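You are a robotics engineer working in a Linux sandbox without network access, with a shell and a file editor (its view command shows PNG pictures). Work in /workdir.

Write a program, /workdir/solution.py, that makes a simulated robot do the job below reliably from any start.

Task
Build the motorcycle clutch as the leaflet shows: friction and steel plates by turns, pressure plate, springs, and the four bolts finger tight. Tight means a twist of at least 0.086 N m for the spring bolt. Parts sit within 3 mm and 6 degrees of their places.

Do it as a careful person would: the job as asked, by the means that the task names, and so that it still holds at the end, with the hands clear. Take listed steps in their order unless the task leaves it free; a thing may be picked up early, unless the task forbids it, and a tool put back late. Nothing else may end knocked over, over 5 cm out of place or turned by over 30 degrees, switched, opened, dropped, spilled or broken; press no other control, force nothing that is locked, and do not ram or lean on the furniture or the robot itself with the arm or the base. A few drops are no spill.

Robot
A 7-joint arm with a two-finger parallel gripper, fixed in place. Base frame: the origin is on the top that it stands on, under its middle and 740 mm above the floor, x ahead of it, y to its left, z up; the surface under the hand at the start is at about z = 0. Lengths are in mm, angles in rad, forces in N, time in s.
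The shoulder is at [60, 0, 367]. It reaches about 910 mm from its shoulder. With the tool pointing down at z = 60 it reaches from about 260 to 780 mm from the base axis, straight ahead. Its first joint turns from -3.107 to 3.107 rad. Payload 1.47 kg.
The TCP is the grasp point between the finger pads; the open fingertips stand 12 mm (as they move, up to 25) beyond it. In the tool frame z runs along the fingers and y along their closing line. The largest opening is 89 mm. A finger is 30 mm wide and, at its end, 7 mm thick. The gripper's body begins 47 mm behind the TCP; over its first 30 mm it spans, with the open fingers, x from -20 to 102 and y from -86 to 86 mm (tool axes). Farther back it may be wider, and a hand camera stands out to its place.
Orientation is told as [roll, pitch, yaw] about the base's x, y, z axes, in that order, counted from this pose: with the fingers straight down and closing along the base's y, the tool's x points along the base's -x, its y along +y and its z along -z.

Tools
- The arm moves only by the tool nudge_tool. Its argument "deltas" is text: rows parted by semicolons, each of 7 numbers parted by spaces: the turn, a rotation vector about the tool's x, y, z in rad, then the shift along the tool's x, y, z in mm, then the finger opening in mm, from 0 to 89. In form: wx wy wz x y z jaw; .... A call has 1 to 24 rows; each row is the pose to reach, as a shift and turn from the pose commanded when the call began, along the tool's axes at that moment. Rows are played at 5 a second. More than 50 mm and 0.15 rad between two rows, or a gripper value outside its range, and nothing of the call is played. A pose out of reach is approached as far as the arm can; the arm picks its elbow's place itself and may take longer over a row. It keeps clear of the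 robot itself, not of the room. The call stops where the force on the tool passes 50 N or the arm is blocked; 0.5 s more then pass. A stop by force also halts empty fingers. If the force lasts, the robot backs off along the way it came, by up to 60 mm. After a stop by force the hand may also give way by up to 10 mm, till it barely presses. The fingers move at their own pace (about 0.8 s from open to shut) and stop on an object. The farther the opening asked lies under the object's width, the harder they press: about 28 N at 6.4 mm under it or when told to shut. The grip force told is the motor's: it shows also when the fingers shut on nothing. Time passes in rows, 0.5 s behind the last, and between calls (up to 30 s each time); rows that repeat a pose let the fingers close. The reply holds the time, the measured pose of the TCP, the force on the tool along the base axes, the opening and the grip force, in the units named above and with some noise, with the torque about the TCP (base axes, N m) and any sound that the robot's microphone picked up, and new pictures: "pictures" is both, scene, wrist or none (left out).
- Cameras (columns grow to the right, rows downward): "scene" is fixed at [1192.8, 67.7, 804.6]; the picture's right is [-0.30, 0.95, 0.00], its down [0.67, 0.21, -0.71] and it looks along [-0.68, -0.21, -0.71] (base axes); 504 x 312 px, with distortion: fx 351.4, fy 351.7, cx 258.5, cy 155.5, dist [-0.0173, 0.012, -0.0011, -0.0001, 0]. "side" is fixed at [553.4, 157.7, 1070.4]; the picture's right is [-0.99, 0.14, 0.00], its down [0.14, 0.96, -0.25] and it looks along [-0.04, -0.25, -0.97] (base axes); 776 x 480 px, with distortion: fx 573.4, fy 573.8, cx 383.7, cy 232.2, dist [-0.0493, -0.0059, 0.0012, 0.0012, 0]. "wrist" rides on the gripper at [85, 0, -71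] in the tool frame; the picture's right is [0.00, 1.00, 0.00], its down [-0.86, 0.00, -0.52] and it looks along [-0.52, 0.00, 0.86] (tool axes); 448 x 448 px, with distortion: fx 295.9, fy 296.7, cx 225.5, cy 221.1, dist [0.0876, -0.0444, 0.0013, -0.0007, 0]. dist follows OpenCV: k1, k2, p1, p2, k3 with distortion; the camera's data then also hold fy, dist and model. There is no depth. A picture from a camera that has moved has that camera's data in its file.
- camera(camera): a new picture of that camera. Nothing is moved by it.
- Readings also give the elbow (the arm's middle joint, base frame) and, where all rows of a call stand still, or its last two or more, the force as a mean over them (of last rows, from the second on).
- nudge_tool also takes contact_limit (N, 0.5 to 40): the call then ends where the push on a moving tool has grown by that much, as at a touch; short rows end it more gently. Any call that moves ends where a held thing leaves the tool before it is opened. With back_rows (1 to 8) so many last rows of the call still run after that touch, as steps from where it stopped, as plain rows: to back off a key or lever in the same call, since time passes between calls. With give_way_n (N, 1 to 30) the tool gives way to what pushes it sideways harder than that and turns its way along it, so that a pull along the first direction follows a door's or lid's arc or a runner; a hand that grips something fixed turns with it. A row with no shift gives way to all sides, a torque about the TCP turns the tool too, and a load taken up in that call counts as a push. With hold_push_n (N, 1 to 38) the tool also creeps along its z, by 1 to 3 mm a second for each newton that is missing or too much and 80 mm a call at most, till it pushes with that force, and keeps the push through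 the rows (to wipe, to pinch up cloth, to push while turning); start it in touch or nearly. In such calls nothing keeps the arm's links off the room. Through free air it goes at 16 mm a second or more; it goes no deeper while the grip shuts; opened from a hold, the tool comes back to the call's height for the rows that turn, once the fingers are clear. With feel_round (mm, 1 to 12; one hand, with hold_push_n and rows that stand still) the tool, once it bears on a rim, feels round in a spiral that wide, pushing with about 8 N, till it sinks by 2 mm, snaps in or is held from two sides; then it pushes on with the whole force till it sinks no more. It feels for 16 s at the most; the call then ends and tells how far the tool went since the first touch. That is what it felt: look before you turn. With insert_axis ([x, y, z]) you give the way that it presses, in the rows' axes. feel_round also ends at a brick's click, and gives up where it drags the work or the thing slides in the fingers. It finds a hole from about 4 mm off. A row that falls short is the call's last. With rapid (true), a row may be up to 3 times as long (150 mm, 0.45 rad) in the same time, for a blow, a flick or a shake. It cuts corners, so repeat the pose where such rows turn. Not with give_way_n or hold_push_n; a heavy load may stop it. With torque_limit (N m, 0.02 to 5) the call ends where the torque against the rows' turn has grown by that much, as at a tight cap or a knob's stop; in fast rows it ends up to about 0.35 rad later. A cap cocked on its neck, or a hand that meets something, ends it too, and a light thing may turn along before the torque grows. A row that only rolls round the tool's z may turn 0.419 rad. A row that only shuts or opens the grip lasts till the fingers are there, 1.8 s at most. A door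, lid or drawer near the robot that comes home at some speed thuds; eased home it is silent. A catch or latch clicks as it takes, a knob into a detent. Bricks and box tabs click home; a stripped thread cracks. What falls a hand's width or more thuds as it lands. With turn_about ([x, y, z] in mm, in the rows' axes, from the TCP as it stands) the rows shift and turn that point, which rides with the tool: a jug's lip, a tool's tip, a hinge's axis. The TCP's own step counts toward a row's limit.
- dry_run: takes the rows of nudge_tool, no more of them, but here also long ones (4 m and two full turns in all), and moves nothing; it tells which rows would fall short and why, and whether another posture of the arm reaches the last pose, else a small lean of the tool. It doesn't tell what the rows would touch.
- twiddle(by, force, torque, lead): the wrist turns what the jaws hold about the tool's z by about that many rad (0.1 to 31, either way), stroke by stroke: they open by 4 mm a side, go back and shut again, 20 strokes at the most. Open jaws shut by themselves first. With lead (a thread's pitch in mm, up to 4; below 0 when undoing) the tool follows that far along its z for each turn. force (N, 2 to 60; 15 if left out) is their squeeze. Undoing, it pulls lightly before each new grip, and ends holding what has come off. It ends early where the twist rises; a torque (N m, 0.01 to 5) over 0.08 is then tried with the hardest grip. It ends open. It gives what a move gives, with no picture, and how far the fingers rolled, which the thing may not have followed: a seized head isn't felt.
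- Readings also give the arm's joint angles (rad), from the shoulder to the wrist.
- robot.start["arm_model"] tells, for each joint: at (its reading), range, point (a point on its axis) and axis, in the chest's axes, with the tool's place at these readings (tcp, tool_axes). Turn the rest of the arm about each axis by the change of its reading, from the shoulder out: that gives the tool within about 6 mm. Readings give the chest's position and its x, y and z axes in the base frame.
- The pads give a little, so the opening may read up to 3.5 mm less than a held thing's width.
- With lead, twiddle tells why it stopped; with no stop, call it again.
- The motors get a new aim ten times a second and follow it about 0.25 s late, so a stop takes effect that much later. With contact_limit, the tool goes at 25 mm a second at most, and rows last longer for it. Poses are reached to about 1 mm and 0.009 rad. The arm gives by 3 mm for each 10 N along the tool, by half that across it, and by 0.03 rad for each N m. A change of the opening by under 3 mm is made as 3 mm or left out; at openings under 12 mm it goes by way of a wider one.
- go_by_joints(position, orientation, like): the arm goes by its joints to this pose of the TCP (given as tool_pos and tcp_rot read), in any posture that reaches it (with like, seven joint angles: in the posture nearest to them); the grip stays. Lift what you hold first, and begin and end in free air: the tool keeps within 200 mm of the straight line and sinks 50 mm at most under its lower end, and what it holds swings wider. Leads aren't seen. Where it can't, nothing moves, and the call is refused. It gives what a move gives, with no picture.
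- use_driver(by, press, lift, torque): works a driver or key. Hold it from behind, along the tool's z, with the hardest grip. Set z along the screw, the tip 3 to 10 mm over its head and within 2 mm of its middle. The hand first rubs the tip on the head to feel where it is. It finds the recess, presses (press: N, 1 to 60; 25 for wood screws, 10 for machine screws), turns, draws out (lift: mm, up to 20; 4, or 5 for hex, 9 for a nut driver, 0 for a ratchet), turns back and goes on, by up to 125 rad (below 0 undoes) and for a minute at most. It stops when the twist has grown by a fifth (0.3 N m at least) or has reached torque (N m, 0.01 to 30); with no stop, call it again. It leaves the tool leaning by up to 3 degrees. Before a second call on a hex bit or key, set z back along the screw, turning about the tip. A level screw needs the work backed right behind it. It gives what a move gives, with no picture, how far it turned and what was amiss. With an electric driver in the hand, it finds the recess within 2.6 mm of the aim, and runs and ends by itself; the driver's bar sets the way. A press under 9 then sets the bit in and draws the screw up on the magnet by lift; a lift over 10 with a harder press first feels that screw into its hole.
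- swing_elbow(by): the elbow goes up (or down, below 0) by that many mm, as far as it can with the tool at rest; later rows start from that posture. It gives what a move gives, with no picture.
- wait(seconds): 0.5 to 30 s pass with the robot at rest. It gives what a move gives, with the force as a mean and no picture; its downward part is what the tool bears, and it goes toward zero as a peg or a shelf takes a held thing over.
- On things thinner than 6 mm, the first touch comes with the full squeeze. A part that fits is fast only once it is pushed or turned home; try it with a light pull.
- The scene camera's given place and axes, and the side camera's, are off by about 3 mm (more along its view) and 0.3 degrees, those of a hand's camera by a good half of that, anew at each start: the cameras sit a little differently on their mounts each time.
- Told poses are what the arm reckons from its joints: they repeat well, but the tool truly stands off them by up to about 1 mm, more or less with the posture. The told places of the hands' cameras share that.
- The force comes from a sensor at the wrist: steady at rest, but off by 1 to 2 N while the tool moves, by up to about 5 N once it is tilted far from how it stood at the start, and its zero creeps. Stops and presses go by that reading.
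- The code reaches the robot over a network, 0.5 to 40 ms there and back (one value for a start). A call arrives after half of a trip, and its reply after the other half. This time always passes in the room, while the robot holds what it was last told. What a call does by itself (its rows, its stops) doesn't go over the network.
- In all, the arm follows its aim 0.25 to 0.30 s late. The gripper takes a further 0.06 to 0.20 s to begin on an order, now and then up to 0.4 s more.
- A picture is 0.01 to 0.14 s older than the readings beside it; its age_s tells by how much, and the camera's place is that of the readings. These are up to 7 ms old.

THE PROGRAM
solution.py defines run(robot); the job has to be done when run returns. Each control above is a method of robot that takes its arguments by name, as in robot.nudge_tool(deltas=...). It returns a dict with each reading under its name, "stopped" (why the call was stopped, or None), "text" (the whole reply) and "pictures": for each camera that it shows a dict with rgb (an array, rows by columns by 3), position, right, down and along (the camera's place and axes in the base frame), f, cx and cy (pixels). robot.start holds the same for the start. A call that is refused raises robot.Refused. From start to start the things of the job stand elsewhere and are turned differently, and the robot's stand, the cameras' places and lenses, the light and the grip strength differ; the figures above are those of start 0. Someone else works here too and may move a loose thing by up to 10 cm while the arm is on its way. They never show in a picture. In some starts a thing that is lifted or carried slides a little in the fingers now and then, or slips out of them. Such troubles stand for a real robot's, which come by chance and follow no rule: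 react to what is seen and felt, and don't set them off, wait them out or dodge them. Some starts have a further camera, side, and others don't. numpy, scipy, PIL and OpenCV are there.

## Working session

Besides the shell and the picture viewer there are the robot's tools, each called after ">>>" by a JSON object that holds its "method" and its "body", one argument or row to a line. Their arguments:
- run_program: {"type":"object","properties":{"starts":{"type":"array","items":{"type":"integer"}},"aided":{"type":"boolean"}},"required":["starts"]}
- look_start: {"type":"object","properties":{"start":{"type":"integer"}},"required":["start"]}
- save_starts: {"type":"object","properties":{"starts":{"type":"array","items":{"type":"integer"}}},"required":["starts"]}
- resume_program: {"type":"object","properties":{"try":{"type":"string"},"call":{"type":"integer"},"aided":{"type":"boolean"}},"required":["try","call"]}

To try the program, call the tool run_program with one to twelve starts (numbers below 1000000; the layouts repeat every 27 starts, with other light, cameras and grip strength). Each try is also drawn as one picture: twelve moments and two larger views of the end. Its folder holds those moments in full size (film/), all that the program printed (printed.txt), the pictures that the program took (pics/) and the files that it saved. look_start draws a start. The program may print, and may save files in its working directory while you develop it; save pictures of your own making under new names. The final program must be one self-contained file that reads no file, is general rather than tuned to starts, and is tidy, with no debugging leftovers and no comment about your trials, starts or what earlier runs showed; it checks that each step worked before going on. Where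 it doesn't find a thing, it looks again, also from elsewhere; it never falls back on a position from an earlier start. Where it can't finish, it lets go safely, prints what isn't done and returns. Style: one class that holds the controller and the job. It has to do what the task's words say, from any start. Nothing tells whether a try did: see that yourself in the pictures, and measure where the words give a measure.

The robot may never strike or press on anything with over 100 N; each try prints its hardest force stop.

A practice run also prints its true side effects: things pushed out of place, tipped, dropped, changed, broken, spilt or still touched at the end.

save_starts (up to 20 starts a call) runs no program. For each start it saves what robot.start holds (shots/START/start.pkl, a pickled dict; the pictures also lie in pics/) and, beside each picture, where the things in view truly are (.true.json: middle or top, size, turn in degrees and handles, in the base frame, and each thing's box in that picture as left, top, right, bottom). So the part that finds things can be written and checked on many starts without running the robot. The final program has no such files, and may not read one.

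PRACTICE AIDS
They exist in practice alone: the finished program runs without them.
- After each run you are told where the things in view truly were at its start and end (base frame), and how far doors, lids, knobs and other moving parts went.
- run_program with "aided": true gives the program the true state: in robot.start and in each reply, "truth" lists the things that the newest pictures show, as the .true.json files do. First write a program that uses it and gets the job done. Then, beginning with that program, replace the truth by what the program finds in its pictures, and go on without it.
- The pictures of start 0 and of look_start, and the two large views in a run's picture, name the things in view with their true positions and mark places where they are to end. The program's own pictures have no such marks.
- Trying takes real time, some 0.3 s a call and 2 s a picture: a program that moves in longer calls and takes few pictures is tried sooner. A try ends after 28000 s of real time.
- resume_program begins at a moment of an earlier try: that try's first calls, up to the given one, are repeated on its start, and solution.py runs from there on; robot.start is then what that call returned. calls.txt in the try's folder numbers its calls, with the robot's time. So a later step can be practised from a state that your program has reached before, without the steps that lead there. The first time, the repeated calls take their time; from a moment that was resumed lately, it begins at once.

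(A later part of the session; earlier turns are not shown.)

```bash
cd /workdir; cat src/d_plan.py; sed -n 1,330p src/e_job.py
```

```text
# ---------------------------------------------------------------- ways to hold a part

def both_ways(*values):
    return [0, *values, *np.negative(values)]


def grasp(part, cost, point, closing, up, lean, shift, depths, width):
    """One way to take a part; depths are the least and the best depth of the point in the pads."""
    return Record(cost=cost, least=depths[0], depth=depths[1], width=width, opening=width + 6,
                  pose=grasp_pose(carry(part.pose, point), closing, up, lean, shift, depths[1], width))


def ring_grasps(ring):
    """Pinches of the rim, across a tab or a tooth."""
    radius, width = (52.2, 21) if ring.kind is FRICTION else (47.7, 17)
    up = ring.pose[:3, 2] * np.sign(ring.pose[2, 2])
    leans = list(product(np.arange(-7, 8) / 20, both_ways(0.06, 0.12)))
    if tilt(ring.pose) > 0.15:
        leans += product(both_ways(0.15, 0.3, 0.45), both_ways(0.3, 0.45, 0.6, 0.75, 0.9))
    for k, side, (roll, pitch) in product(range(8), (1, -1), leans):
        way = carry(spin(Z * k * pi / 4), X)
        rise = width / 2 * abs(roll) + 10 * abs(pitch)
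        yield grasp(ring, 30 * abs(roll) + 40 * abs(pitch), radius * way, side * ring.pose[:3, :3] @ way, up,
                    [roll, pitch, 0], 0, (rise + 0.5, rise + 4), width)


def boss_grasps(plate):
    """Grips of the pressure plate's boss."""
    for k, pitch in product(range(16), both_ways(0.15, 0.3, 0.45, 0.6, 0.7)):
        shift = -12 * pitch
        height = 1.5 + (15 - abs(shift)) * np.sin(abs(pitch))
        yield grasp(plate, 10 * abs(pitch), height * Z, plate.pose[:3, :3] @ carry(spin(Z * k * pi / 8), Y),
                    plate.pose[:3, 2], Y * pitch, shift, (-1, 0), 22)


def standing_grasps(part):
    """Grips of a spring's upper coils or a bolt's head."""
    axis = part.pose[:3, 2] * np.sign(part.pose[2, 2])
    top = 11 * Z * np.sign(part.pose[2, 2])
    pitches = both_ways(0.15, 0.3, 0.45) if part.kind is SPRING else both_ways(0.2)
    for k, pitch, shift in product(range(24), pitches, both_ways(6, 11)):
        closing = part.pose[:3, :3] @ carry(spin(Z * k * pi / 12), X)
        cost = 15 * abs(pitch) + abs(shift) / 2
        if part.kind is SPRING:
            yield grasp(part, cost, top, closing, axis, Y * pitch, shift, (5, 10), 17)
        elif k % 2 == 0:
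            yield grasp(part, cost + k % 4, top, closing, axis, Y * pitch, shift, (4, 7 - 6 * abs(pitch)), 14)


def lying_grasps(part):
    """Grips across a lying spring's coils, or across the flange of a bolt that lies or is upside down."""
    across = np.cross(part.pose[:3, 2], Z)
    closings = [across, -across] if norm(across) > 0.3 else [carry(spin(Z * k * pi / 4), X) for k in range(8)]
    point, width = (0 * Z, 17) if part.kind is SPRING else (Z, 19)
    for closing, roll, pitch, shift in product(closings, both_ways(0.2), np.arange(-8, 9) * 0.15, both_ways(5, 10)):
        yield grasp(part, 6 * abs(abs(pitch) - 0.75) + abs(shift) / 9 + 30 * abs(roll), point,
                    closing / norm(closing), Z, [roll, pitch, 0], shift, (1.5, 6), width)


def end_grasps(spring):
    """Grips of a lying spring by its ends, good only for moving it."""
    for side, pitch, shift in product((1, -1), both_ways(0.2, 0.4), both_ways(4, 8)):
        yield grasp(spring, 8 + 10 * abs(pitch) + abs(shift) / 4, 0 * Z, side * spring.pose[:3, 2], Z,
                    Y * pitch, shift, (1.5, 6), 22)


def grasps(part):
    if part.kind in PLATES:
        return list(ring_grasps(part) if part.kind in RINGS else boss_grasps(part))
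    if (abs(part.pose[2, 2]) if part.kind is SPRING else part.pose[2, 2]) > 0.75:
        return list(standing_grasps(part))
    return [*lying_grasps(part), *(end_grasps(part) if part.kind is SPRING else ())]


def cheapest(options, surcharge):
    """The option with the least cost and surcharge; dear ones are not even looked at."""
    best, least = None, np.inf
    for option in sorted(options, key=lambda option: option.cost):
        if option.cost + 1 > least:
            break
        total = option.cost + surcharge(option, least - option.cost)
        if total < least:
            best, least, option.total = option, total, total
    return best


# ---------------------------------------------------------------- the robot and its job

CRUISE = 135
SHELVED = -9  # the quality given to a part that cannot be got at
CROSSWISE = [POSTS[k] for k in (0, 2, 1, 3)]
STEPS = [Record(kind=of_kind, seat=frame(spot)) for of_kind, spot in
         [(RINGS[k % 2], Z * (51 + 2.3 * k)) for k in range(7)] + [(PRESSURE, Z * 75.5)]
         + [(SPRING, post + 86.5 * Z) for post in CROSSWISE] + [(BOLT, post + POST_TOP * Z) for post in CROSSWISE]]
THREAD, TIGHT = 6, 0.086
# For each part: its height over the posts where it would meet them, how much lower it is surely on
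# them, the heights at which it may be let go, and how far over its seat it may seem when it is in it.
HEIGHTS = {'friction plate': Record(entry=1.5, release=(74, 92), doubt=3.5),
           'steel plate': Record(entry=1, release=(74, 92), doubt=3.5),
           'pressure plate': Record(entry=4, caught=2, release=(88, 98.6), doubt=3),
           'spring': Record(entry=10.5, caught=5, release=(89, 103), doubt=6),
           'bolt': Record(entry=10.6, caught=2, release=(103.5, 104), doubt=2.5)}
HOPS = [0 * Z] + [carry(spin(Z * k * 2.4), X) * 0.62 * np.sqrt(k + 1) for k in range(1, 15)]


class Setback(Exception):
    """A step did not work out."""


def without(things, *left_out):
    return [one for one in things if not any(one is other for other in left_out)]


def same_place(part, other):
    """Whether two sightings are too near each other to be of two parts."""
    alike = (part.kind in SMALL) == (other.kind in SMALL)
    return alike and norm((part.pose - other.pose)[:2, 3]) < (12 if part.kind in SMALL else 25)


class ClutchBuilder:
    def __init__(self, robot):
        self.robot, self.arm = robot, make_arm(robot.start)
        self.mount, self.white = np.zeros(6), np.ones(3)
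        self.stand = thing(STAND, frame())
        self.fixed, self.loose, self.fitted, self.phantoms = [self.stand], [], [], []
        self.basket = self.bench = self.racks = self.held = self.grip = self.pending = self.trail = None
        self.opening, self.failed, self.todo = 89, [], list(STEPS)
        self.ready, self.setbacks, self.balks = False, 0, 0
        self.note(robot.start)

    # ------------------------------------------------------------ moving

    def note(self, reply):
        self.hand = frame(reply['tool_pos'])
        self.hand[:3, :3] = Rotation.from_euler('xyz', reply['tcp_rot']).as_matrix() * [-1, 1, -1]
        self.angles, self.width = np.array(reply['joint angles']), reply['gripper_width']

    def call(self, control, **arguments):
        reply = getattr(self.robot, control)(**arguments)
        self.note(reply)
        if self.held and self.width < 8:
            name, self.trail, self.held = self.held.kind.name, (self.hand @ self.held.pose)[:3, 3], None
            if not self.over_basket(self.trail):
                self.pending = None
            raise Setback(f'the {name} slipped out of the fingers')
        return reply

    def nudge(self, steps, **options):
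        rows = ('%.4f %.4f %.4f %.3f %.3f %.3f %.1f' % (*step[3:], *step[:3], self.opening) for step in steps)
        return self.call('nudge_tool', deltas='; '.join(rows), **options)

    def glide(self, goal, pace=30, **options):
        """Goes straight to a pose at so many mm a row; tells why it stopped short, if it did."""
        step = offset(self.hand, goal)
        rows = min(24, int(max(norm(step[:3]) / pace, norm(step[3:]) / 0.12)) + 1)
        return self.nudge([step * (k + 1) / rows for k in range(rows)], **options)['stopped']

    def move(self, goal, pace=30, **options):
        stopped = self.glide(goal, pace, **options)
        if stopped or norm(offset(self.hand, goal)[:3]) > 5:
            raise Setback(f'a move fell short: {stopped}')

    def settle(self, goal, **options):
        """Takes up the joints' play till the fingertips are right at a pose."""
        for share in (1, 0.6, 0.5, 0.5, 0.5, 0.5):
            error = offset(self.hand @ frame(25 * Z), goal @ frame(25 * Z))
            if norm(error[:2]) < 0.45 and abs(error[2]) < 0.8 and norm(error[3:]) < 0.015:
                return
            if self.glide(moved(self.hand, share * offset(self.hand, goal)), **options):
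                return

    def roll(self, angle):
        """Turns the hand about its own axis."""
        rows = int(abs(angle) / 0.4) + 1
        return self.nudge([np.r_[0, 0, 0, 0, 0, angle * (k + 1) / rows] for k in range(rows)])

    def set_opening(self, opening):
        if opening != self.opening:
            self.opening = opening
            self.nudge([np.zeros(6)] * 4)

    def things(self):
        return self.fixed + self.fitted + self.loose

    def over_basket(self, spot, margin=0):
        return norm((spot - place_of(self.basket))[:2]) < 64 + margin

    def screens(self):
        """What may hide a loose part."""
        return [self.stand, self.basket] + self.fitted if self.basket else []

    def clearance(self, pose, opening, things, held=None):
        """The hand's least distance from things and the bench, with more asked of its upper parts."""
        points = outline(opening, held)
        margins, points = np.clip(-points[:, 2] / 12, 0, 15), carry(pose, points)
        bench = np.where(margins > 0, points[:, 2] - BOARD, 30)
        return (np.minimum(gaps(points, things), bench) - margins).min()

    def arm_is_clear(self, angles):
        joints = arm_pose(self.arm, angles)[1]
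        points = np.vstack([np.linspace(joints[2], joints[4], 7), joints[6]])
        grown = points[:, None] + 60 * np.vstack([np.eye(3), -np.eye(3)])
        return gaps(grown, self.fixed).min() > 0 and grown[..., 2].min() > 30

    def posture(self, pose):
        angles = arm_angles(self.arm, pose)
        return angles if angles is not None and self.arm_is_clear(angles) else None

    def way_up(self, pose, opening, things, held=None):
        """A pose above everything on the bench with a free straight way from this one, or None.

        What could roll off the bench is lifted away from its edge.
        """
        rise = CRUISE - carry(pose, outline(opening, held))[:, 2].min()
        if rise <= 0:
            return pose
        outward = (pose[:3, 3] - self.arm.points[0]) * [1, 1, 0]
        outward /= norm(outward)
        back = -pose[:3, 2] / max(-pose[2, 2], 0.6)
        ways = [Z, back * [1, 1, 0] + Z, Z + 0.8 * outward, Z - 0.6 * outward]
        if held and held.kind in SMALL and carry(inv(self.bench.pose), pose[:3, 3])[1] > 190:
            ways.insert(0, Z - 0.8 * self.bench.pose[:3, 1])
        enough = min(0.5, self.clearance(pose, opening, things, held) - 0.5)
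        for way in ways:
            steps = [frame(way * rise * share) @ pose for share in (0.1, 0.25, 0.45, 0.7, 1)]
            if (all(self.clearance(step, opening, things, held) > enough for step in steps)
                    and self.posture(steps[-1]) is not None):
                return steps[-1]
        return None

    def swing(self, goal):
        """Goes by the joints between two poses in free air, over a higher one if need be."""
        end, things = self.posture(goal), self.things() + [self.bench] * self.ready
        if end is None:
            raise Setback('a pose is out of reach')

        def room(angles):
            pose = arm_pose(self.arm, angles)[0]
            return self.clearance(pose, self.width, things, self.held) if self.arm_is_clear(angles) else -20

        def surcharge(option, _):
            legs = zip([self.angles] + option.stops, option.stops)
            return 2 * max(0, enough - min(room(step) for a, b in legs for step in np.linspace(a, b, 12)[1:]))

        enough = min(15, room(self.angles), room(end))
        ways = [Record(cost=10 * lift, stops=[(self.angles + end) / 2 - lift * np.eye(7)[1], end])
                for lift in (0.15, 0.3, 0.5)]
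        for angles in cheapest([Record(cost=0, stops=[end])] + ways, surcharge).stops:
            self.take_posture(angles)

    def take_posture(self, angles, splits=2):
        pose = arm_pose(self.arm, angles)[0]
        turn = Rotation.from_matrix(pose[:3, :3] * [-1, 1, -1]).as_euler('xyz')
        try:
            stopped = self.call('go_by_joints', position=pose[:3, 3].tolist(), orientation=turn.tolist(),
                                like=angles.tolist())['stopped']
        except self.robot.Refused:
            if not splits:
                raise
            self.take_posture((self.angles + angles) / 2, splits - 1)
            self.take_posture(angles, splits - 1)
        else:
            if stopped:
                raise Setback(f'a move fell short: {stopped}')

    def rise(self):
        """Takes the hand up into free air."""
        pose = self.way_up(self.hand, self.width, self.things(), self.held)
        if pose is not self.hand:
            self.move(frame(Z * 100) @ self.hand if pose is None else pose)

    def travel(self, goal):
        """Goes up, over and down to a pose."""
        above = self.way_up(goal, self.width, self.things(), self.held)
        if above is None:
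            raise Setback('there is no free way')
        self.rise()
        self.swing(above)
        if above is not goal:
            self.move(goal)

    def awkwardness(self, pose):
        """How far the hand is turned from its easiest way, with its camera on the far side."""
        azimuth = heading(pose[:3, 3] - self.arm.points[0])
        return abs((heading(pose[:3, 1]) - azimuth + 3 * pi / 2) % (2 * pi) - pi)

    # ------------------------------------------------------------ looking

    def look(self):
        reply = self.nudge([np.zeros(6)], pictures='wrist')
        return make_view(reply['pictures']['wrist'], self.hand, self.width, self.mount, self.white)

    def look_at(self, target, range_, slant, unlike=(), yaws=np.arange(12) * pi / 6):
        """Takes a picture of a spot, slanted by about that much and from a side unlike earlier views."""
        things, options = self.things(), []
        for yaw, lean in product(yaws, (-0.15, 0.1, 0.3, 0.55, 0.7, 0.85, 1.0)):
            pose = view_pose(target, range_, yaw, lean)
            gaze = pose[:3, :3] @ GAZE
            cost = 10 * abs(abs(lean - 0.55) - slant) + norm(offset(self.hand, pose)[3:]) + 2 * abs(lean)
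            cost += sum(30 * max(0, 0.75 - norm(gaze + towards(view, target))) for view in unlike)
            options.append(Record(pose=pose, cost=cost))

        def surcharge(option, _):
            eye = Record(pose=option.pose @ frame(CAMERA))
            blind = hidden(eye, target + 14 * np.array([X, -X, Y, -Y]), self.screens()).mean()
            angles = self.posture(option.pose) if self.clearance(option.pose, 89, things) > 4 else None
            if angles is None or self.way_up(option.pose, 89, things) is None:
                return np.inf
            return 25 * blind + arm_strain(angles)

        option = cheapest(options, surcharge)
        if option is None:
            raise Setback('there is no place to look from')
        self.rise()
        self.set_opening(89)
        self.travel(option.pose)
        return self.look()

    def locate_basket(self):
        """Finds the basket from high above, and with it the boards and racks that surround it."""
        self.glide(frame(Z * max(0, 400 - self.hand[2, 3])) @ self.hand)
        self.call('swing_elbow', by=300)
        for range_, azimuth in product((560, 480), (0, -0.5, 0.5)):
            basket = find_basket(self.look_at(carry(spin(Z * azimuth), X * 520), range_, 0, yaws=[azimuth + pi]))
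            if basket and basket.quality > 0.3:
                view = self.look_at(place_of(basket), 520, 0)
                basket = find_basket(view)
                if basket and basket.quality > 0.35:
                    break
        else:
            raise Setback('the basket is not to be seen')
        hub = np.median(sample(view.rgb, project(view, carry(basket.pose, arc(16, 70, 24)[:, :3]))), 0)
        self.white = self.white * hub / hub[1]
        view = self.look()
        self.basket, self.bench = basket, thing(GROUND, find_front(view, basket))
        self.fixed += [basket, thing(LEAFLET, self.bench.pose)]
        return view

    def feel_height(self, azimuth):
        """Touches a post with the shut fingers, which ties what is seen to the fingertips."""
        self.set_opening(0)
        top = carry(self.basket.pose, POSTS[0] + POST_TOP * Z)
        pose = grasp_pose(top, carry(spin(Z * azimuth), -Y), Z, 0 * Z, 0, -8, 0)
        self.travel(pose)
        if not self.glide(frame(-14 * Z) @ pose, 1, contact_limit=1.5):
            raise Setback('the basket is not to be felt')
        self.basket.pose[2, 3] = self.hand[2, 3] - fingertip(0) - POST_TOP
        self.move(frame(35 * Z) @ pose)
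        self.set_opening(89)

    def calibrate_camera(self, first):
        views, spot = [first], place_of(self.basket) + 60 * Z
        azimuth = heading(spot - self.arm.points[0])
        self.feel_height(azimuth)
        for turn, lean, range_ in ((0, 0.5, 260), (0, 0.05, 180), (1.4, 0.1, 195), (2.6, 0, 210),
                                   (-1.4, 0.1, 195), (-2.6, 0, 210)):
            pose = view_pose(spot, range_, azimuth + pi + turn, lean)
            if self.posture(pose) is not None and self.clearance(pose, 89, self.fixed) > 4:
                self.travel(pose)
                views.append(self.look())
        basket, self.mount = calibrate(self.basket, views)
        if basket.quality < 0.45:
            raise Setback('the views of the basket do not agree')
        self.bench.pose = basket.pose @ spin(Z * offset(self.basket.pose, self.bench.pose)[5])
        self.basket.pose = basket.pose
        self.racks = thing(RACKS, self.bench.pose)
        self.fixed.append(self.racks)

    def survey(self):
        """Takes a first look at the plates on the boards and the small parts about their rack."""
        for spot in carry(self.bench.pose, [(-260, 60, 18), (260, 60, 18)]):
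            views = [self.look_at(spot, 400, 0)]
            self.take_stock(find_plates(views, PLATES, spot[2], self.screens()), views, 0.27)
        for spot in carry(self.bench.pose, [(-110, 180, 14), (110, 180, 14)]):
            views = [self.look_at(spot, 300, 0)]
            self.take_stock(find_small(views, SMALL, spot, 260, self.screens()), views, 0.17)

    def take_stock(self, parts, views, least):
        """Adds those of some sighted parts that are really there to the loose ones; gives them."""
        fresh = []
        for part in sorted(parts, key=lambda part: -part.quality):
            if (part.quality > least and not any(same_place(part, other) for other in fresh)
                    and self.can_rest(part, views) and is_borne_out(part, views, self.screens())):
                fresh.append(part)
        self.loose = [known for known in self.loose if not any(same_place(known, part) for part in fresh)] + fresh
        return fresh

    def can_rest(self, part, views):
        """Whether a part can be where it seems: within reach, on something, and not sunk into it."""
        spot, points = place_of(part), carry(part.pose, part.kind.edges[:, :3])
        along, out, _ = carry(inv(self.bench.pose), spot)
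        solid, doubt = [self.bench, *self.screens()], 4 if len(views) > 1 else 9
        rests = solid + [self.racks] + [other for other in self.loose if not same_place(part, other)]
        if abs(along) > 560 or not -160 < out < 290 or distance(spot + 75 * Z, self.stand) < 0:
            return False
        if part.kind in PLATES:
            return gaps(points, rests).min() < doubt and np.mean(gaps(points, solid) < -3.5) < 0.1
        if part.kind is BOLT and distance(carry(part.pose, 6 * Z), self.racks) < 0:
            return False
        return gaps(np.array([spot - 6 * Z, spot - 12 * Z]), rests).min() < doubt and gaps(spot[None], solid)[0] > 3.5

    def lacks(self, of_kind):
        at_hand = sum(part.kind is of_kind and part.quality > SHELVED for part in self.loose)
        return at_hand < sum(step.kind is of_kind for step in self.todo)

    def search_for(self, of_kind):
        """Looks for a part that is unaccounted for: where it was last, and then ever farther from there."""
        spots = list(carry(self.bench.pose, [0 * Z, *product((-330, -120, 120, 330), (-60, 60, 190), [0])]))
        if self.trail is not None:
            spots = sorted(spots + [self.trail] * 2, key=lambda spot: norm((spot - self.trail)[:2]))
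        others, views = self.screens(), []
        for spot in spots:
            heights = [85, 14] if self.over_basket(spot) else [14, 85][:1 + self.over_basket(spot, 90)]
            spot, views = np.r_[spot[:2], heights[0]], views[-1:]
```

```bash
cd /workdir; sed -n 330,748p src/e_job.py
```

```text
            spot, views = np.r_[spot[:2], heights[0]], views[-1:]
            for _ in range(2):
                views = views[-1:] + [self.look_at(spot, 270 if of_kind in SMALL else 350, 0.35, views)]
            if of_kind in SMALL:
                finders = [partial(find_small, views, [of_kind], np.r_[spot[:2], z], 190, others) for z in heights]
            else:
                finders = [partial(find_plates, views, PLATES, 14, others)]
                finders += [partial(find_askew, views, of_kind, max(z, 35), others) for z in heights]
            for finder in finders:
                parts = [part for part in finder() if part.kind is of_kind
                         and not any(same_place(part, other) for other in self.loose + self.phantoms)]
                self.take_stock(parts, views, 0.22 if of_kind in SMALL else 0.33)
                if not self.lacks(of_kind):
                    return

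    def inspect(self, part):
        """Looks closely at a known part, and at small ones round it; None if it is not there."""
        spot, small, others = place_of(part), part.kind in SMALL, self.screens()
        part.quality = SHELVED
        views = [self.look_at(spot, 190 if small else 260, 0.45 if small else 0.2)]
        if small or tilt(part.pose) > 0.06 or spot[2] > 25:
            views.append(self.look_at(spot, 190 if small else 260, 0.45, views))
        if small:
            parts = find_small(views, SMALL, spot, 60, others)
            parts.append(refine(search(part, views, [3, 3, 3, 0.1, 0.1, 0.1], others), views, LYING, others))
        else:
            parts = [refine(search(part, views, [8, 8, 6, 0.1, 0.1, 0.15], others), views, LYING, others)]
        self.loose, self.trail = without(self.loose, part), spot
        found = [other for other in self.take_stock(parts, views, 0.25 if small else 0.35)
                 if other.kind is part.kind and norm(place_of(other) - spot) < 25]
        if not found:
            self.phantoms.append(part)
        return best_of(found)

    def urgency(self, part):
        """Parts that are clearly seen, lie askew or lie on others come first; outlying ones come last."""
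        x, y, z = place_of(part) - place_of(self.basket)
        return part.quality + tilt(part.pose) / 4 + max(0, z - 22) / 20 - max(0, np.hypot(x, y) - 260) / 200

    def find(self, of_kind):
        """The next loose part of a kind, freshly seen."""
        for _ in range(6):
            if self.lacks(of_kind):
                self.search_for(of_kind)
            known = [part for part in self.loose if part.kind is of_kind]
            if not known:
                break
            part = self.inspect(max(known, key=self.urgency))
            if part:
                return part
        self.phantoms = []
        raise Setback(f'no {of_kind.name} is to be seen')

    # ------------------------------------------------------------ planning

    def plan_release(self, held, width, budget=np.inf):
        """The step that a held part is to serve, and where the hand lets it go: as low as there is room."""
        of_kind, things = held.kind, self.fixed + self.fitted
        steps = [step for step in self.todo if step.kind is of_kind] if of_kind in SMALL else self.todo[:1]
        turns = of_kind.order if of_kind in PLATES else 24
        rises = np.arange(*HEIGHTS[of_kind.name].release, 1.5) - steps[0].seat[2, 3]
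        flips = (0, pi) if of_kind is SPRING else (pi * (of_kind in RINGS and held.pose[2, 2] > 0),)
        options = []
        for (rank, step), k, flip in product(enumerate(steps), range(turns), flips):
            seat = step.seat @ spin(Z * 2 * pi * k / turns) @ spin(X * flip)
            pose = self.basket.pose @ seat @ inv(held.pose)
            if pose[2, 2] < -0.25:
                options.append(Record(cost=1.5 * self.awkwardness(pose) + rank, step=step, seat=seat, pose=pose))

        def surcharge(option, _):
            if option.cost > budget:
                return np.inf
            for rise in rises:
                pose = frame(Z * rise) @ option.pose
                room = min(self.clearance(pose, opening, things) for opening in (width, width + 7))
                if room > 0.8:
                    break
            else:
                return np.inf
            angles, option.rise = self.posture(pose), rise
            over = frame(Z * (125 - option.seat[2, 3])) @ option.pose
            if angles is None or self.clearance(over, width, things) < 0.5 or self.way_up(over, width, things) is None:
                return np.inf
            return arm_strain(angles) + (rise - rises[0]) / 3 + max(0, 2.5 - room)

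        return cheapest(options, surcharge)

    def plan_grasp(self, part, for_seat, least_room=0.5):
        """The best way to take a part, either so that it can be seated or only to move it."""
        things, options = without(self.things(), part), grasps(part)
        for option in options:
            option.cost += self.awkwardness(option.pose)
            option.cost += sum(8 for pose in self.failed if norm(offset(pose, option.pose) / [30, 30, 30, .5, .5, .5]) < 1)

        def surcharge(option, budget):
            if self.posture(option.pose) is None:
                return np.inf
            backs = np.arange(0, option.depth - option.least + 0.1, 0.5)
            tips = np.vstack([outline(opening) for opening in (option.opening, option.width)])
            tips = tips[tips[:, 2] > 12] - backs[:, None, None] * Z
            free = gaps(carry(option.pose, tips), [self.bench]).min(1)
            if free[-1] < 0:
                return np.inf
            back = backs[np.argmax(free >= 0)]
            pose = option.pose = option.pose @ frame(-Z * back)
            option.touch, option.depth = free[0] < 1, option.depth - back
            room = min(self.clearance(pose @ frame(-Z * out), option.opening, things) for out in (0, 12, 30, 60))
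            cost = back + 1.5 * max(0, 4 - room)
            if room < least_room or cost > budget:
                return np.inf
            held, angles, before = thing(part.kind, inv(pose) @ part.pose), self.posture(pose), pose @ frame(-Z * 60)
            if (angles is None or self.posture(before) is None or self.way_up(before, option.opening, things) is None
                    or self.way_up(frame(Z * 16) @ pose, option.width, things, held) is None):
                return np.inf
            cost += arm_strain(angles)
            if not for_seat:
                return cost
            release = self.plan_release(held, option.width, 2 * (budget - cost))
            return cost + release.total / 2 if release else np.inf

        return cheapest(options, surcharge)

    # ------------------------------------------------------------ handling

    def pick(self, part, plan):
        """Closes in on a part by sight, grips it and lifts it."""
        self.failed.append(plan.pose)
        hold, others = inv(plan.pose) @ part.pose, self.screens()
        self.rise()
        self.set_opening(plan.opening)
        self.travel(plan.pose @ frame(-Z * 60))
        for back in (25, 8):
            view = self.look()
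            seen = track(part, view, [3, 3, 3, 0, 0, 0], others)
            if seen.quality < 0.15 and sightings(part, [view], others):
                raise Setback(f'the {part.kind.name} has moved')
            part.pose = seen.pose
            goal = frame((part.pose - plan.pose @ hold)[:3, 3]) @ plan.pose
            self.move(goal @ frame(-Z * back), 15, contact_limit=6)
        self.settle(goal @ frame(-Z * 8))
        self.glide(goal @ frame(Z * 2 * plan.touch), 1.5, contact_limit=2)
        held, self.grip = thing(part.kind, inv(self.hand) @ part.pose), self.hand
        held.pose[1, 3] = hold[1, 3]
        self.set_opening(0)
        if abs(self.width - plan.width) > 3:
            raise Setback(f'the fingers missed the {part.kind.name}')
        self.held, self.loose, self.balks = held, without(self.loose, part), 0
        self.move(frame(Z * 16) @ self.hand, 8)

    def measure_held(self, view):
        """Finds the part in the fingers, where it may have slid."""
        part = thing(self.held.kind, view.hand @ self.held.pose)
        seen = track(part, view, [4, 4, 4] + [0.1 * (part.kind in PLATES)] * 3)
        self.held = thing(seen.kind, inv(view.hand) @ seen.pose)
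        self.held.quality = seen.quality
        return seen

    def sight_basket(self, view, *others):
        """The basket's pose as it seems from the arm's present posture; a level view tells no depth."""
        pose = refine(self.basket, [view], [1.5, 1.5, 1, 0.001, 0.001, 0.005], self.fitted + list(others)).pose
        return at_range_of(self.basket.pose, pose, view.pose[:3, 2]) if view.pose[2, 2] > -0.5 else pose

    def aim(self, seat):
        """Sights the held part and the basket in one picture; gives the hand's pose with the part seated."""
        view = self.look()
        part = self.measure_held(view)
        return self.sight_basket(view, part) @ seat @ inv(self.held.pose)

    def release(self):
        self.held = None
        self.set_opening(self.width + 7)
        self.move(self.hand @ frame(-Z * 12), 6)
        self.move(frame(Z * 20) @ self.hand, 10)

    def place(self):
        """Brings the held part over its seat, lowers it as far as the fingers can go and lets it go."""
        of_kind = self.held.kind
        self.measure_held(self.look())
        plan = self.balks < 2 and self.plan_release(self.held, self.width)
        if not plan:
            self.set_down()
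            raise Setback(f'the {of_kind.name} has to be taken anew')
        self.pending = Record(step=plan.step, tight=False)
        above = POST_TOP + HEIGHTS[of_kind.name].entry - plan.seat[2, 3]
        self.travel(frame(Z * (above + 22)) @ plan.pose)
        self.move(frame(Z * (above + 5)) @ self.aim(plan.seat), 10, contact_limit=5)
        goal = self.aim(plan.seat)
        if of_kind in RINGS:
            self.move(frame(Z * (plan.rise + 5)) @ goal, 5, contact_limit=4)
            if not self.glide(frame(Z * plan.rise) @ goal, 2, contact_limit=3):
                self.settle(frame(Z * plan.rise) @ goal, contact_limit=3)
        else:
            self.feel_in(goal, above, plan.rise - 2 * (of_kind is BOLT))
        self.release()

    def feel_in(self, goal, above, rise):
        """Lowers the held part onto the posts; where it meets a rim, tries again a little to the side."""
        clear = above + 2
        for hop in HOPS:
            pose = frame(hop) @ goal
            self.settle(frame(Z * clear) @ pose)
            stopped = self.glide(frame(Z * rise) @ pose, 1.5, contact_limit=2.5)
            height = (self.hand - goal)[2, 3]
            if not stopped or height < above - HEIGHTS[self.held.kind.name].caught:
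                return
            clear = max(above + 2, height + 3)
            self.move(frame(Z * (clear - height + 0.5)) @ self.hand)
        raise Setback(f'the {self.held.kind.name} does not go in')

    def set_down(self):
        """Lays the held part on a free place of the boards: a plate flat, a bolt never on its head."""
        of_kind, things, self.pending = self.held.kind, self.things(), None
        rows, level = ((140, -20), 16) if of_kind in RINGS else ((60,), BOARD)
        axis, options = (self.grip @ self.held.pose)[:3, 2], []
        grip = spin(np.cross(axis * np.sign(axis[2]), Z) * (of_kind in PLATES)) @ self.grip
        for along, out, k, pitch in product((-340, -260, -185, 185, 260, 340), rows, range(12), both_ways(0.7, 1.3)):
            pose = spin(Z * k * pi / 6) @ grip @ spin(Y * pitch)
            part = pose @ self.held.pose
            lowest = carry(pose, outline(self.width, self.held))[:, 2].min()
            pose = frame([*(carry(self.bench.pose, [along, out, 0]) - part[:3, 3])[:2], level + 5 - lowest]) @ pose
            cost = self.awkwardness(pose) + abs(norm(pose[:2, 3]) - 500) / 40 + 30 * abs(pitch)
            if pose[2, 2] < -0.5:
                options.append(Record(pose=pose, cost=cost + 100 * (of_kind is BOLT and part[2, 2] < -0.6)))

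        def surcharge(option, _):
            angles = self.posture(option.pose)
            crowd = [norm(place_of(part) - (option.pose @ self.held.pose)[:3, 3]) for part in self.loose]
            if (angles is None or self.clearance(option.pose, self.width, things, self.held) < 1
                    or self.way_up(option.pose, self.width, things, self.held) is None):
                return np.inf
            return arm_strain(angles) + sum(max(0, 130 - span) for span in crowd) / 4

        option = cheapest(options, surcharge)
        if option is None:
            raise Setback(f'there is no place for the {of_kind.name}')
        self.travel(option.pose)
        self.lay()

    def lay(self):
        """Lowers the held part till it touches, and lets it go."""
        self.glide(frame(-Z * 22) @ self.hand, 1.5, contact_limit=2)
        self.loose.append(thing(self.held.kind, self.hand @ self.held.pose))
        self.release()

    def draw_in(self):
        """Shifts an outlying ring, which only a slanted pinch could reach, to where it can be taken squarely."""
        along = (inv(self.bench.pose) @ self.hand @ self.held.pose)[0, 3]
        way = -self.bench.pose[:3, 0] * np.sign(along)
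        for span in (155, 125, 95) if abs(along) > 280 else ():
            poses = [frame(way * step) @ self.hand for step in np.linspace(0, span, 8)]
            if (min(self.clearance(pose, self.width, self.things(), self.held) for pose in poses) > 1
                    and self.clearance(frame(-Z * 16) @ poses[-1], self.width + 7, self.loose, self.held) > 5):
                self.move(poses[-1], 15, contact_limit=5)
                self.lay()
                return

    def coax(self, ring):
        """Turns a ring that hangs on the hub or the basket's rim with a fingertip, so that it drops in."""
        askew = (heading((inv(self.basket.pose) @ ring.pose)[:3, 0]) + pi / 8) % (pi / 4) - pi / 8
        mend = frame([*place_of(self.basket)[:2], 0], -Z * askew) @ frame(-place_of(ring) * [1, 1, 0])
        options = []
        for k, side in product(range(8), (1, -1)):
            way = ring.pose[:3, :3] @ carry(spin(Z * k * pi / 4), X)
            point, closing = place_of(ring) + way * (44 if ring.kind is STEEL else 50), way * [side, side, 0]
            pose = grasp_pose(point, closing / norm(closing), Z, 0 * Z, 0, -8, 0)
            options.append(Record(pose=pose, cost=self.awkwardness(pose) - point[2]))

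        def surcharge(option, _):
            room = min(self.clearance(pose, 0, self.fixed) for pose in (option.pose, mend @ option.pose))
            return np.inf if room < 1 or self.posture(option.pose) is None else 0

        option = cheapest(options, surcharge)
        if option is None:
            raise Setback(f'there is no way to reach the {ring.kind.name}')
        self.rise()
        self.set_opening(0)
        self.travel(option.pose)
        self.loose, self.pending = without(self.loose, ring), Record(step=self.todo[0], tight=False)
        if self.glide(frame(-Z * 14) @ option.pose, 1, contact_limit=3):
            self.nudge([np.zeros(6)] * 3, hold_push_n=6)
            self.glide(mend @ self.hand, 2, hold_push_n=6)
        self.move(frame(Z * 40) @ self.hand, 10)

    def run_down(self, bolt):
        """Turns a bolt that stands in a post down to its seat; gives the hand's pose on its head."""
        way = carry(spin(Z * heading(place_of(bolt) - self.arm.points[0])), -Y)
        pose = grasp_pose(place_of(bolt) + 11 * Z, way, Z, 0 * Z, 0, 7.5, 14)
        self.rise()
        self.set_opening(24)
        self.travel(frame(Z * 25) @ pose)
        pose = self.sight_basket(self.look(), bolt) @ inv(self.basket.pose) @ pose
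        lowest = self.basket.pose[2, 3] + POST_TOP + 3.5 + fingertip(14)
        for _ in range(6):
            self.glide(pose @ spin(Z * offset(pose, self.hand)[5]), 3, contact_limit=3)
            reply = self.call('twiddle', by=13, force=15, torque=0.12, lead=1.0)
            self.opening = self.width
            pose[2, 3] = max(lowest, pose[2, 3] - reply['fingers rolled'] / (2 * pi))
            if self.width < 5:
                raise Setback('the fingers lost the bolt')
            if reply['stopped']:
                return pose
        raise Setback('the bolt does not take its thread')

    def tighten(self, bolt):
        """Runs a bolt down, then turns it on in small steps till the wrist feels a firm twist."""
        pose = self.run_down(bolt)
        self.set_opening(24)
        self.roll(-2 - self.angles[6])
        self.settle(pose @ spin(Z * offset(pose, self.hand)[5]), contact_limit=3)
        rest = self.nudge([np.zeros(6)] * 2)['torque'][2]
        self.set_opening(0)
        twists = [0]
        for reserve in np.linspace(1.7, 1.15, 27):
            twists.append(self.roll(0.18)['torque'][2] - rest)
            if np.mean(twists[-2:]) > reserve * TIGHT:
                self.release()
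                return
        self.release()
        raise Setback('the bolt does not get tight')

    # ------------------------------------------------------------ the job

    def sight_fitted(self, step):
        """Where a part that was let go over its seat has come to rest; None if it is not there."""
        seat, others, views = self.basket.pose @ step.seat, self.screens(), []
        play = 0.6 if step.kind in SMALL else 1.5
        slack = np.array([play, play, 4, 0.06, 0.06, pi / step.kind.order * (step.kind is not SPRING)])
        for _ in range(3):
            view = self.look_at(seat[:3, 3], 170 if step.kind in SMALL else 210, 0.5, views)
            view.pose = self.basket.pose @ inv(self.sight_basket(view)) @ view.pose
            views.append(view)
            guesses = [search(thing(step.kind, frame(Z * rise) @ seat), views, slack, others, 200)
                       for rise in range(0, 29, 7)]
            part = refine(best_of(guesses), views, slack / 2, others)
            sure = len(views) > 1 or self.is_seated(part, step, THREAD * (step.kind is BOLT))
            if sure and part.quality > 0.25 and is_borne_out(part, views, others):
                return part
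        return None

    def is_seated(self, part, step, play=0):
        x, y, z = (part.pose - self.basket.pose @ step.seat)[:3, 3]
        return np.hypot(x, y) < 2.5 and -3 < z < HEIGHTS[part.kind.name].doubt + play and tilt(part.pose) < (0.2 if part.kind in SMALL else 0.06)

    def prepare(self):
        self.fixed, self.basket, self.mount = [self.stand], None, np.zeros(6)
        self.calibrate_camera(self.locate_basket())
        self.ready = True
        self.survey()

    def fetch(self):
        """Takes up the next part."""
        part = self.find(self.todo[0].kind)
        plan = self.plan_grasp(part, True) or self.plan_grasp(part, False)
        if not plan and part.kind in RINGS and self.over_basket(place_of(part), -45):
            self.coax(part)
            return
        plan = plan or self.plan_grasp(part, False, least_room=-2)
        if not plan:
            part.quality = SHELVED
            raise Setback(f'there is no way to take the {part.kind.name}')
        self.pick(part, plan)
        if part.kind in RINGS and abs(self.held.pose[1, 2]) > 0.1:
            self.draw_in()

    def finish(self):
        """Makes sure that the part last let go is in its seat, and tightens it if it is a bolt."""
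        step = self.pending.step
        part, seat = self.sight_fitted(step), self.basket.pose @ step.seat
        if step.kind is BOLT and not self.pending.tight and part and self.is_seated(part, step, THREAD):
            self.tighten(thing(BOLT, frame(Z * (part.pose - seat)[2, 3]) @ seat))
            self.pending.tight = True
            return
        self.pending = None
        if not (part and self.is_seated(part, step)):
            self.loose, self.trail = self.loose + [part] * bool(part), seat[:3, 3]
            raise Setback(f'the {step.kind.name} is not in its seat')
        self.fitted.append(thing(step.kind, seat))
        self.todo, self.failed, self.phantoms, self.setbacks = without(self.todo, step), [], [], 0

    def advance(self):
        if not self.held and self.opening == 0:
            self.set_opening(self.width + 7)
        if not self.ready:
            self.prepare()
        elif self.held:
            self.place()
        elif self.pending:
            self.finish()
        else:
            self.fetch()

    def withdraw(self):
        """Lets go of what the hand holds and takes it clear."""
        if self.held:
            self.set_down()
        elif self.opening == 0:
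            self.release()
        self.rise()

    def build(self):
        troubles = (Setback, self.robot.Refused)
        while self.todo and self.setbacks < 8:
            try:
                self.advance()
            except troubles as trouble:
                print(f'Setback: {trouble}.')
                self.setbacks, self.balks = self.setbacks + 1, self.balks + 1
        try:
            self.withdraw()
        except troubles as trouble:
            print(f'The hand is not clear: {trouble}.')
        if self.todo:
            print('Not fitted:', ', '.join(step.kind.name for step in self.todo))
        else:
            print('The clutch is built.')


def run(robot):
    ClutchBuilder(robot).build()
```

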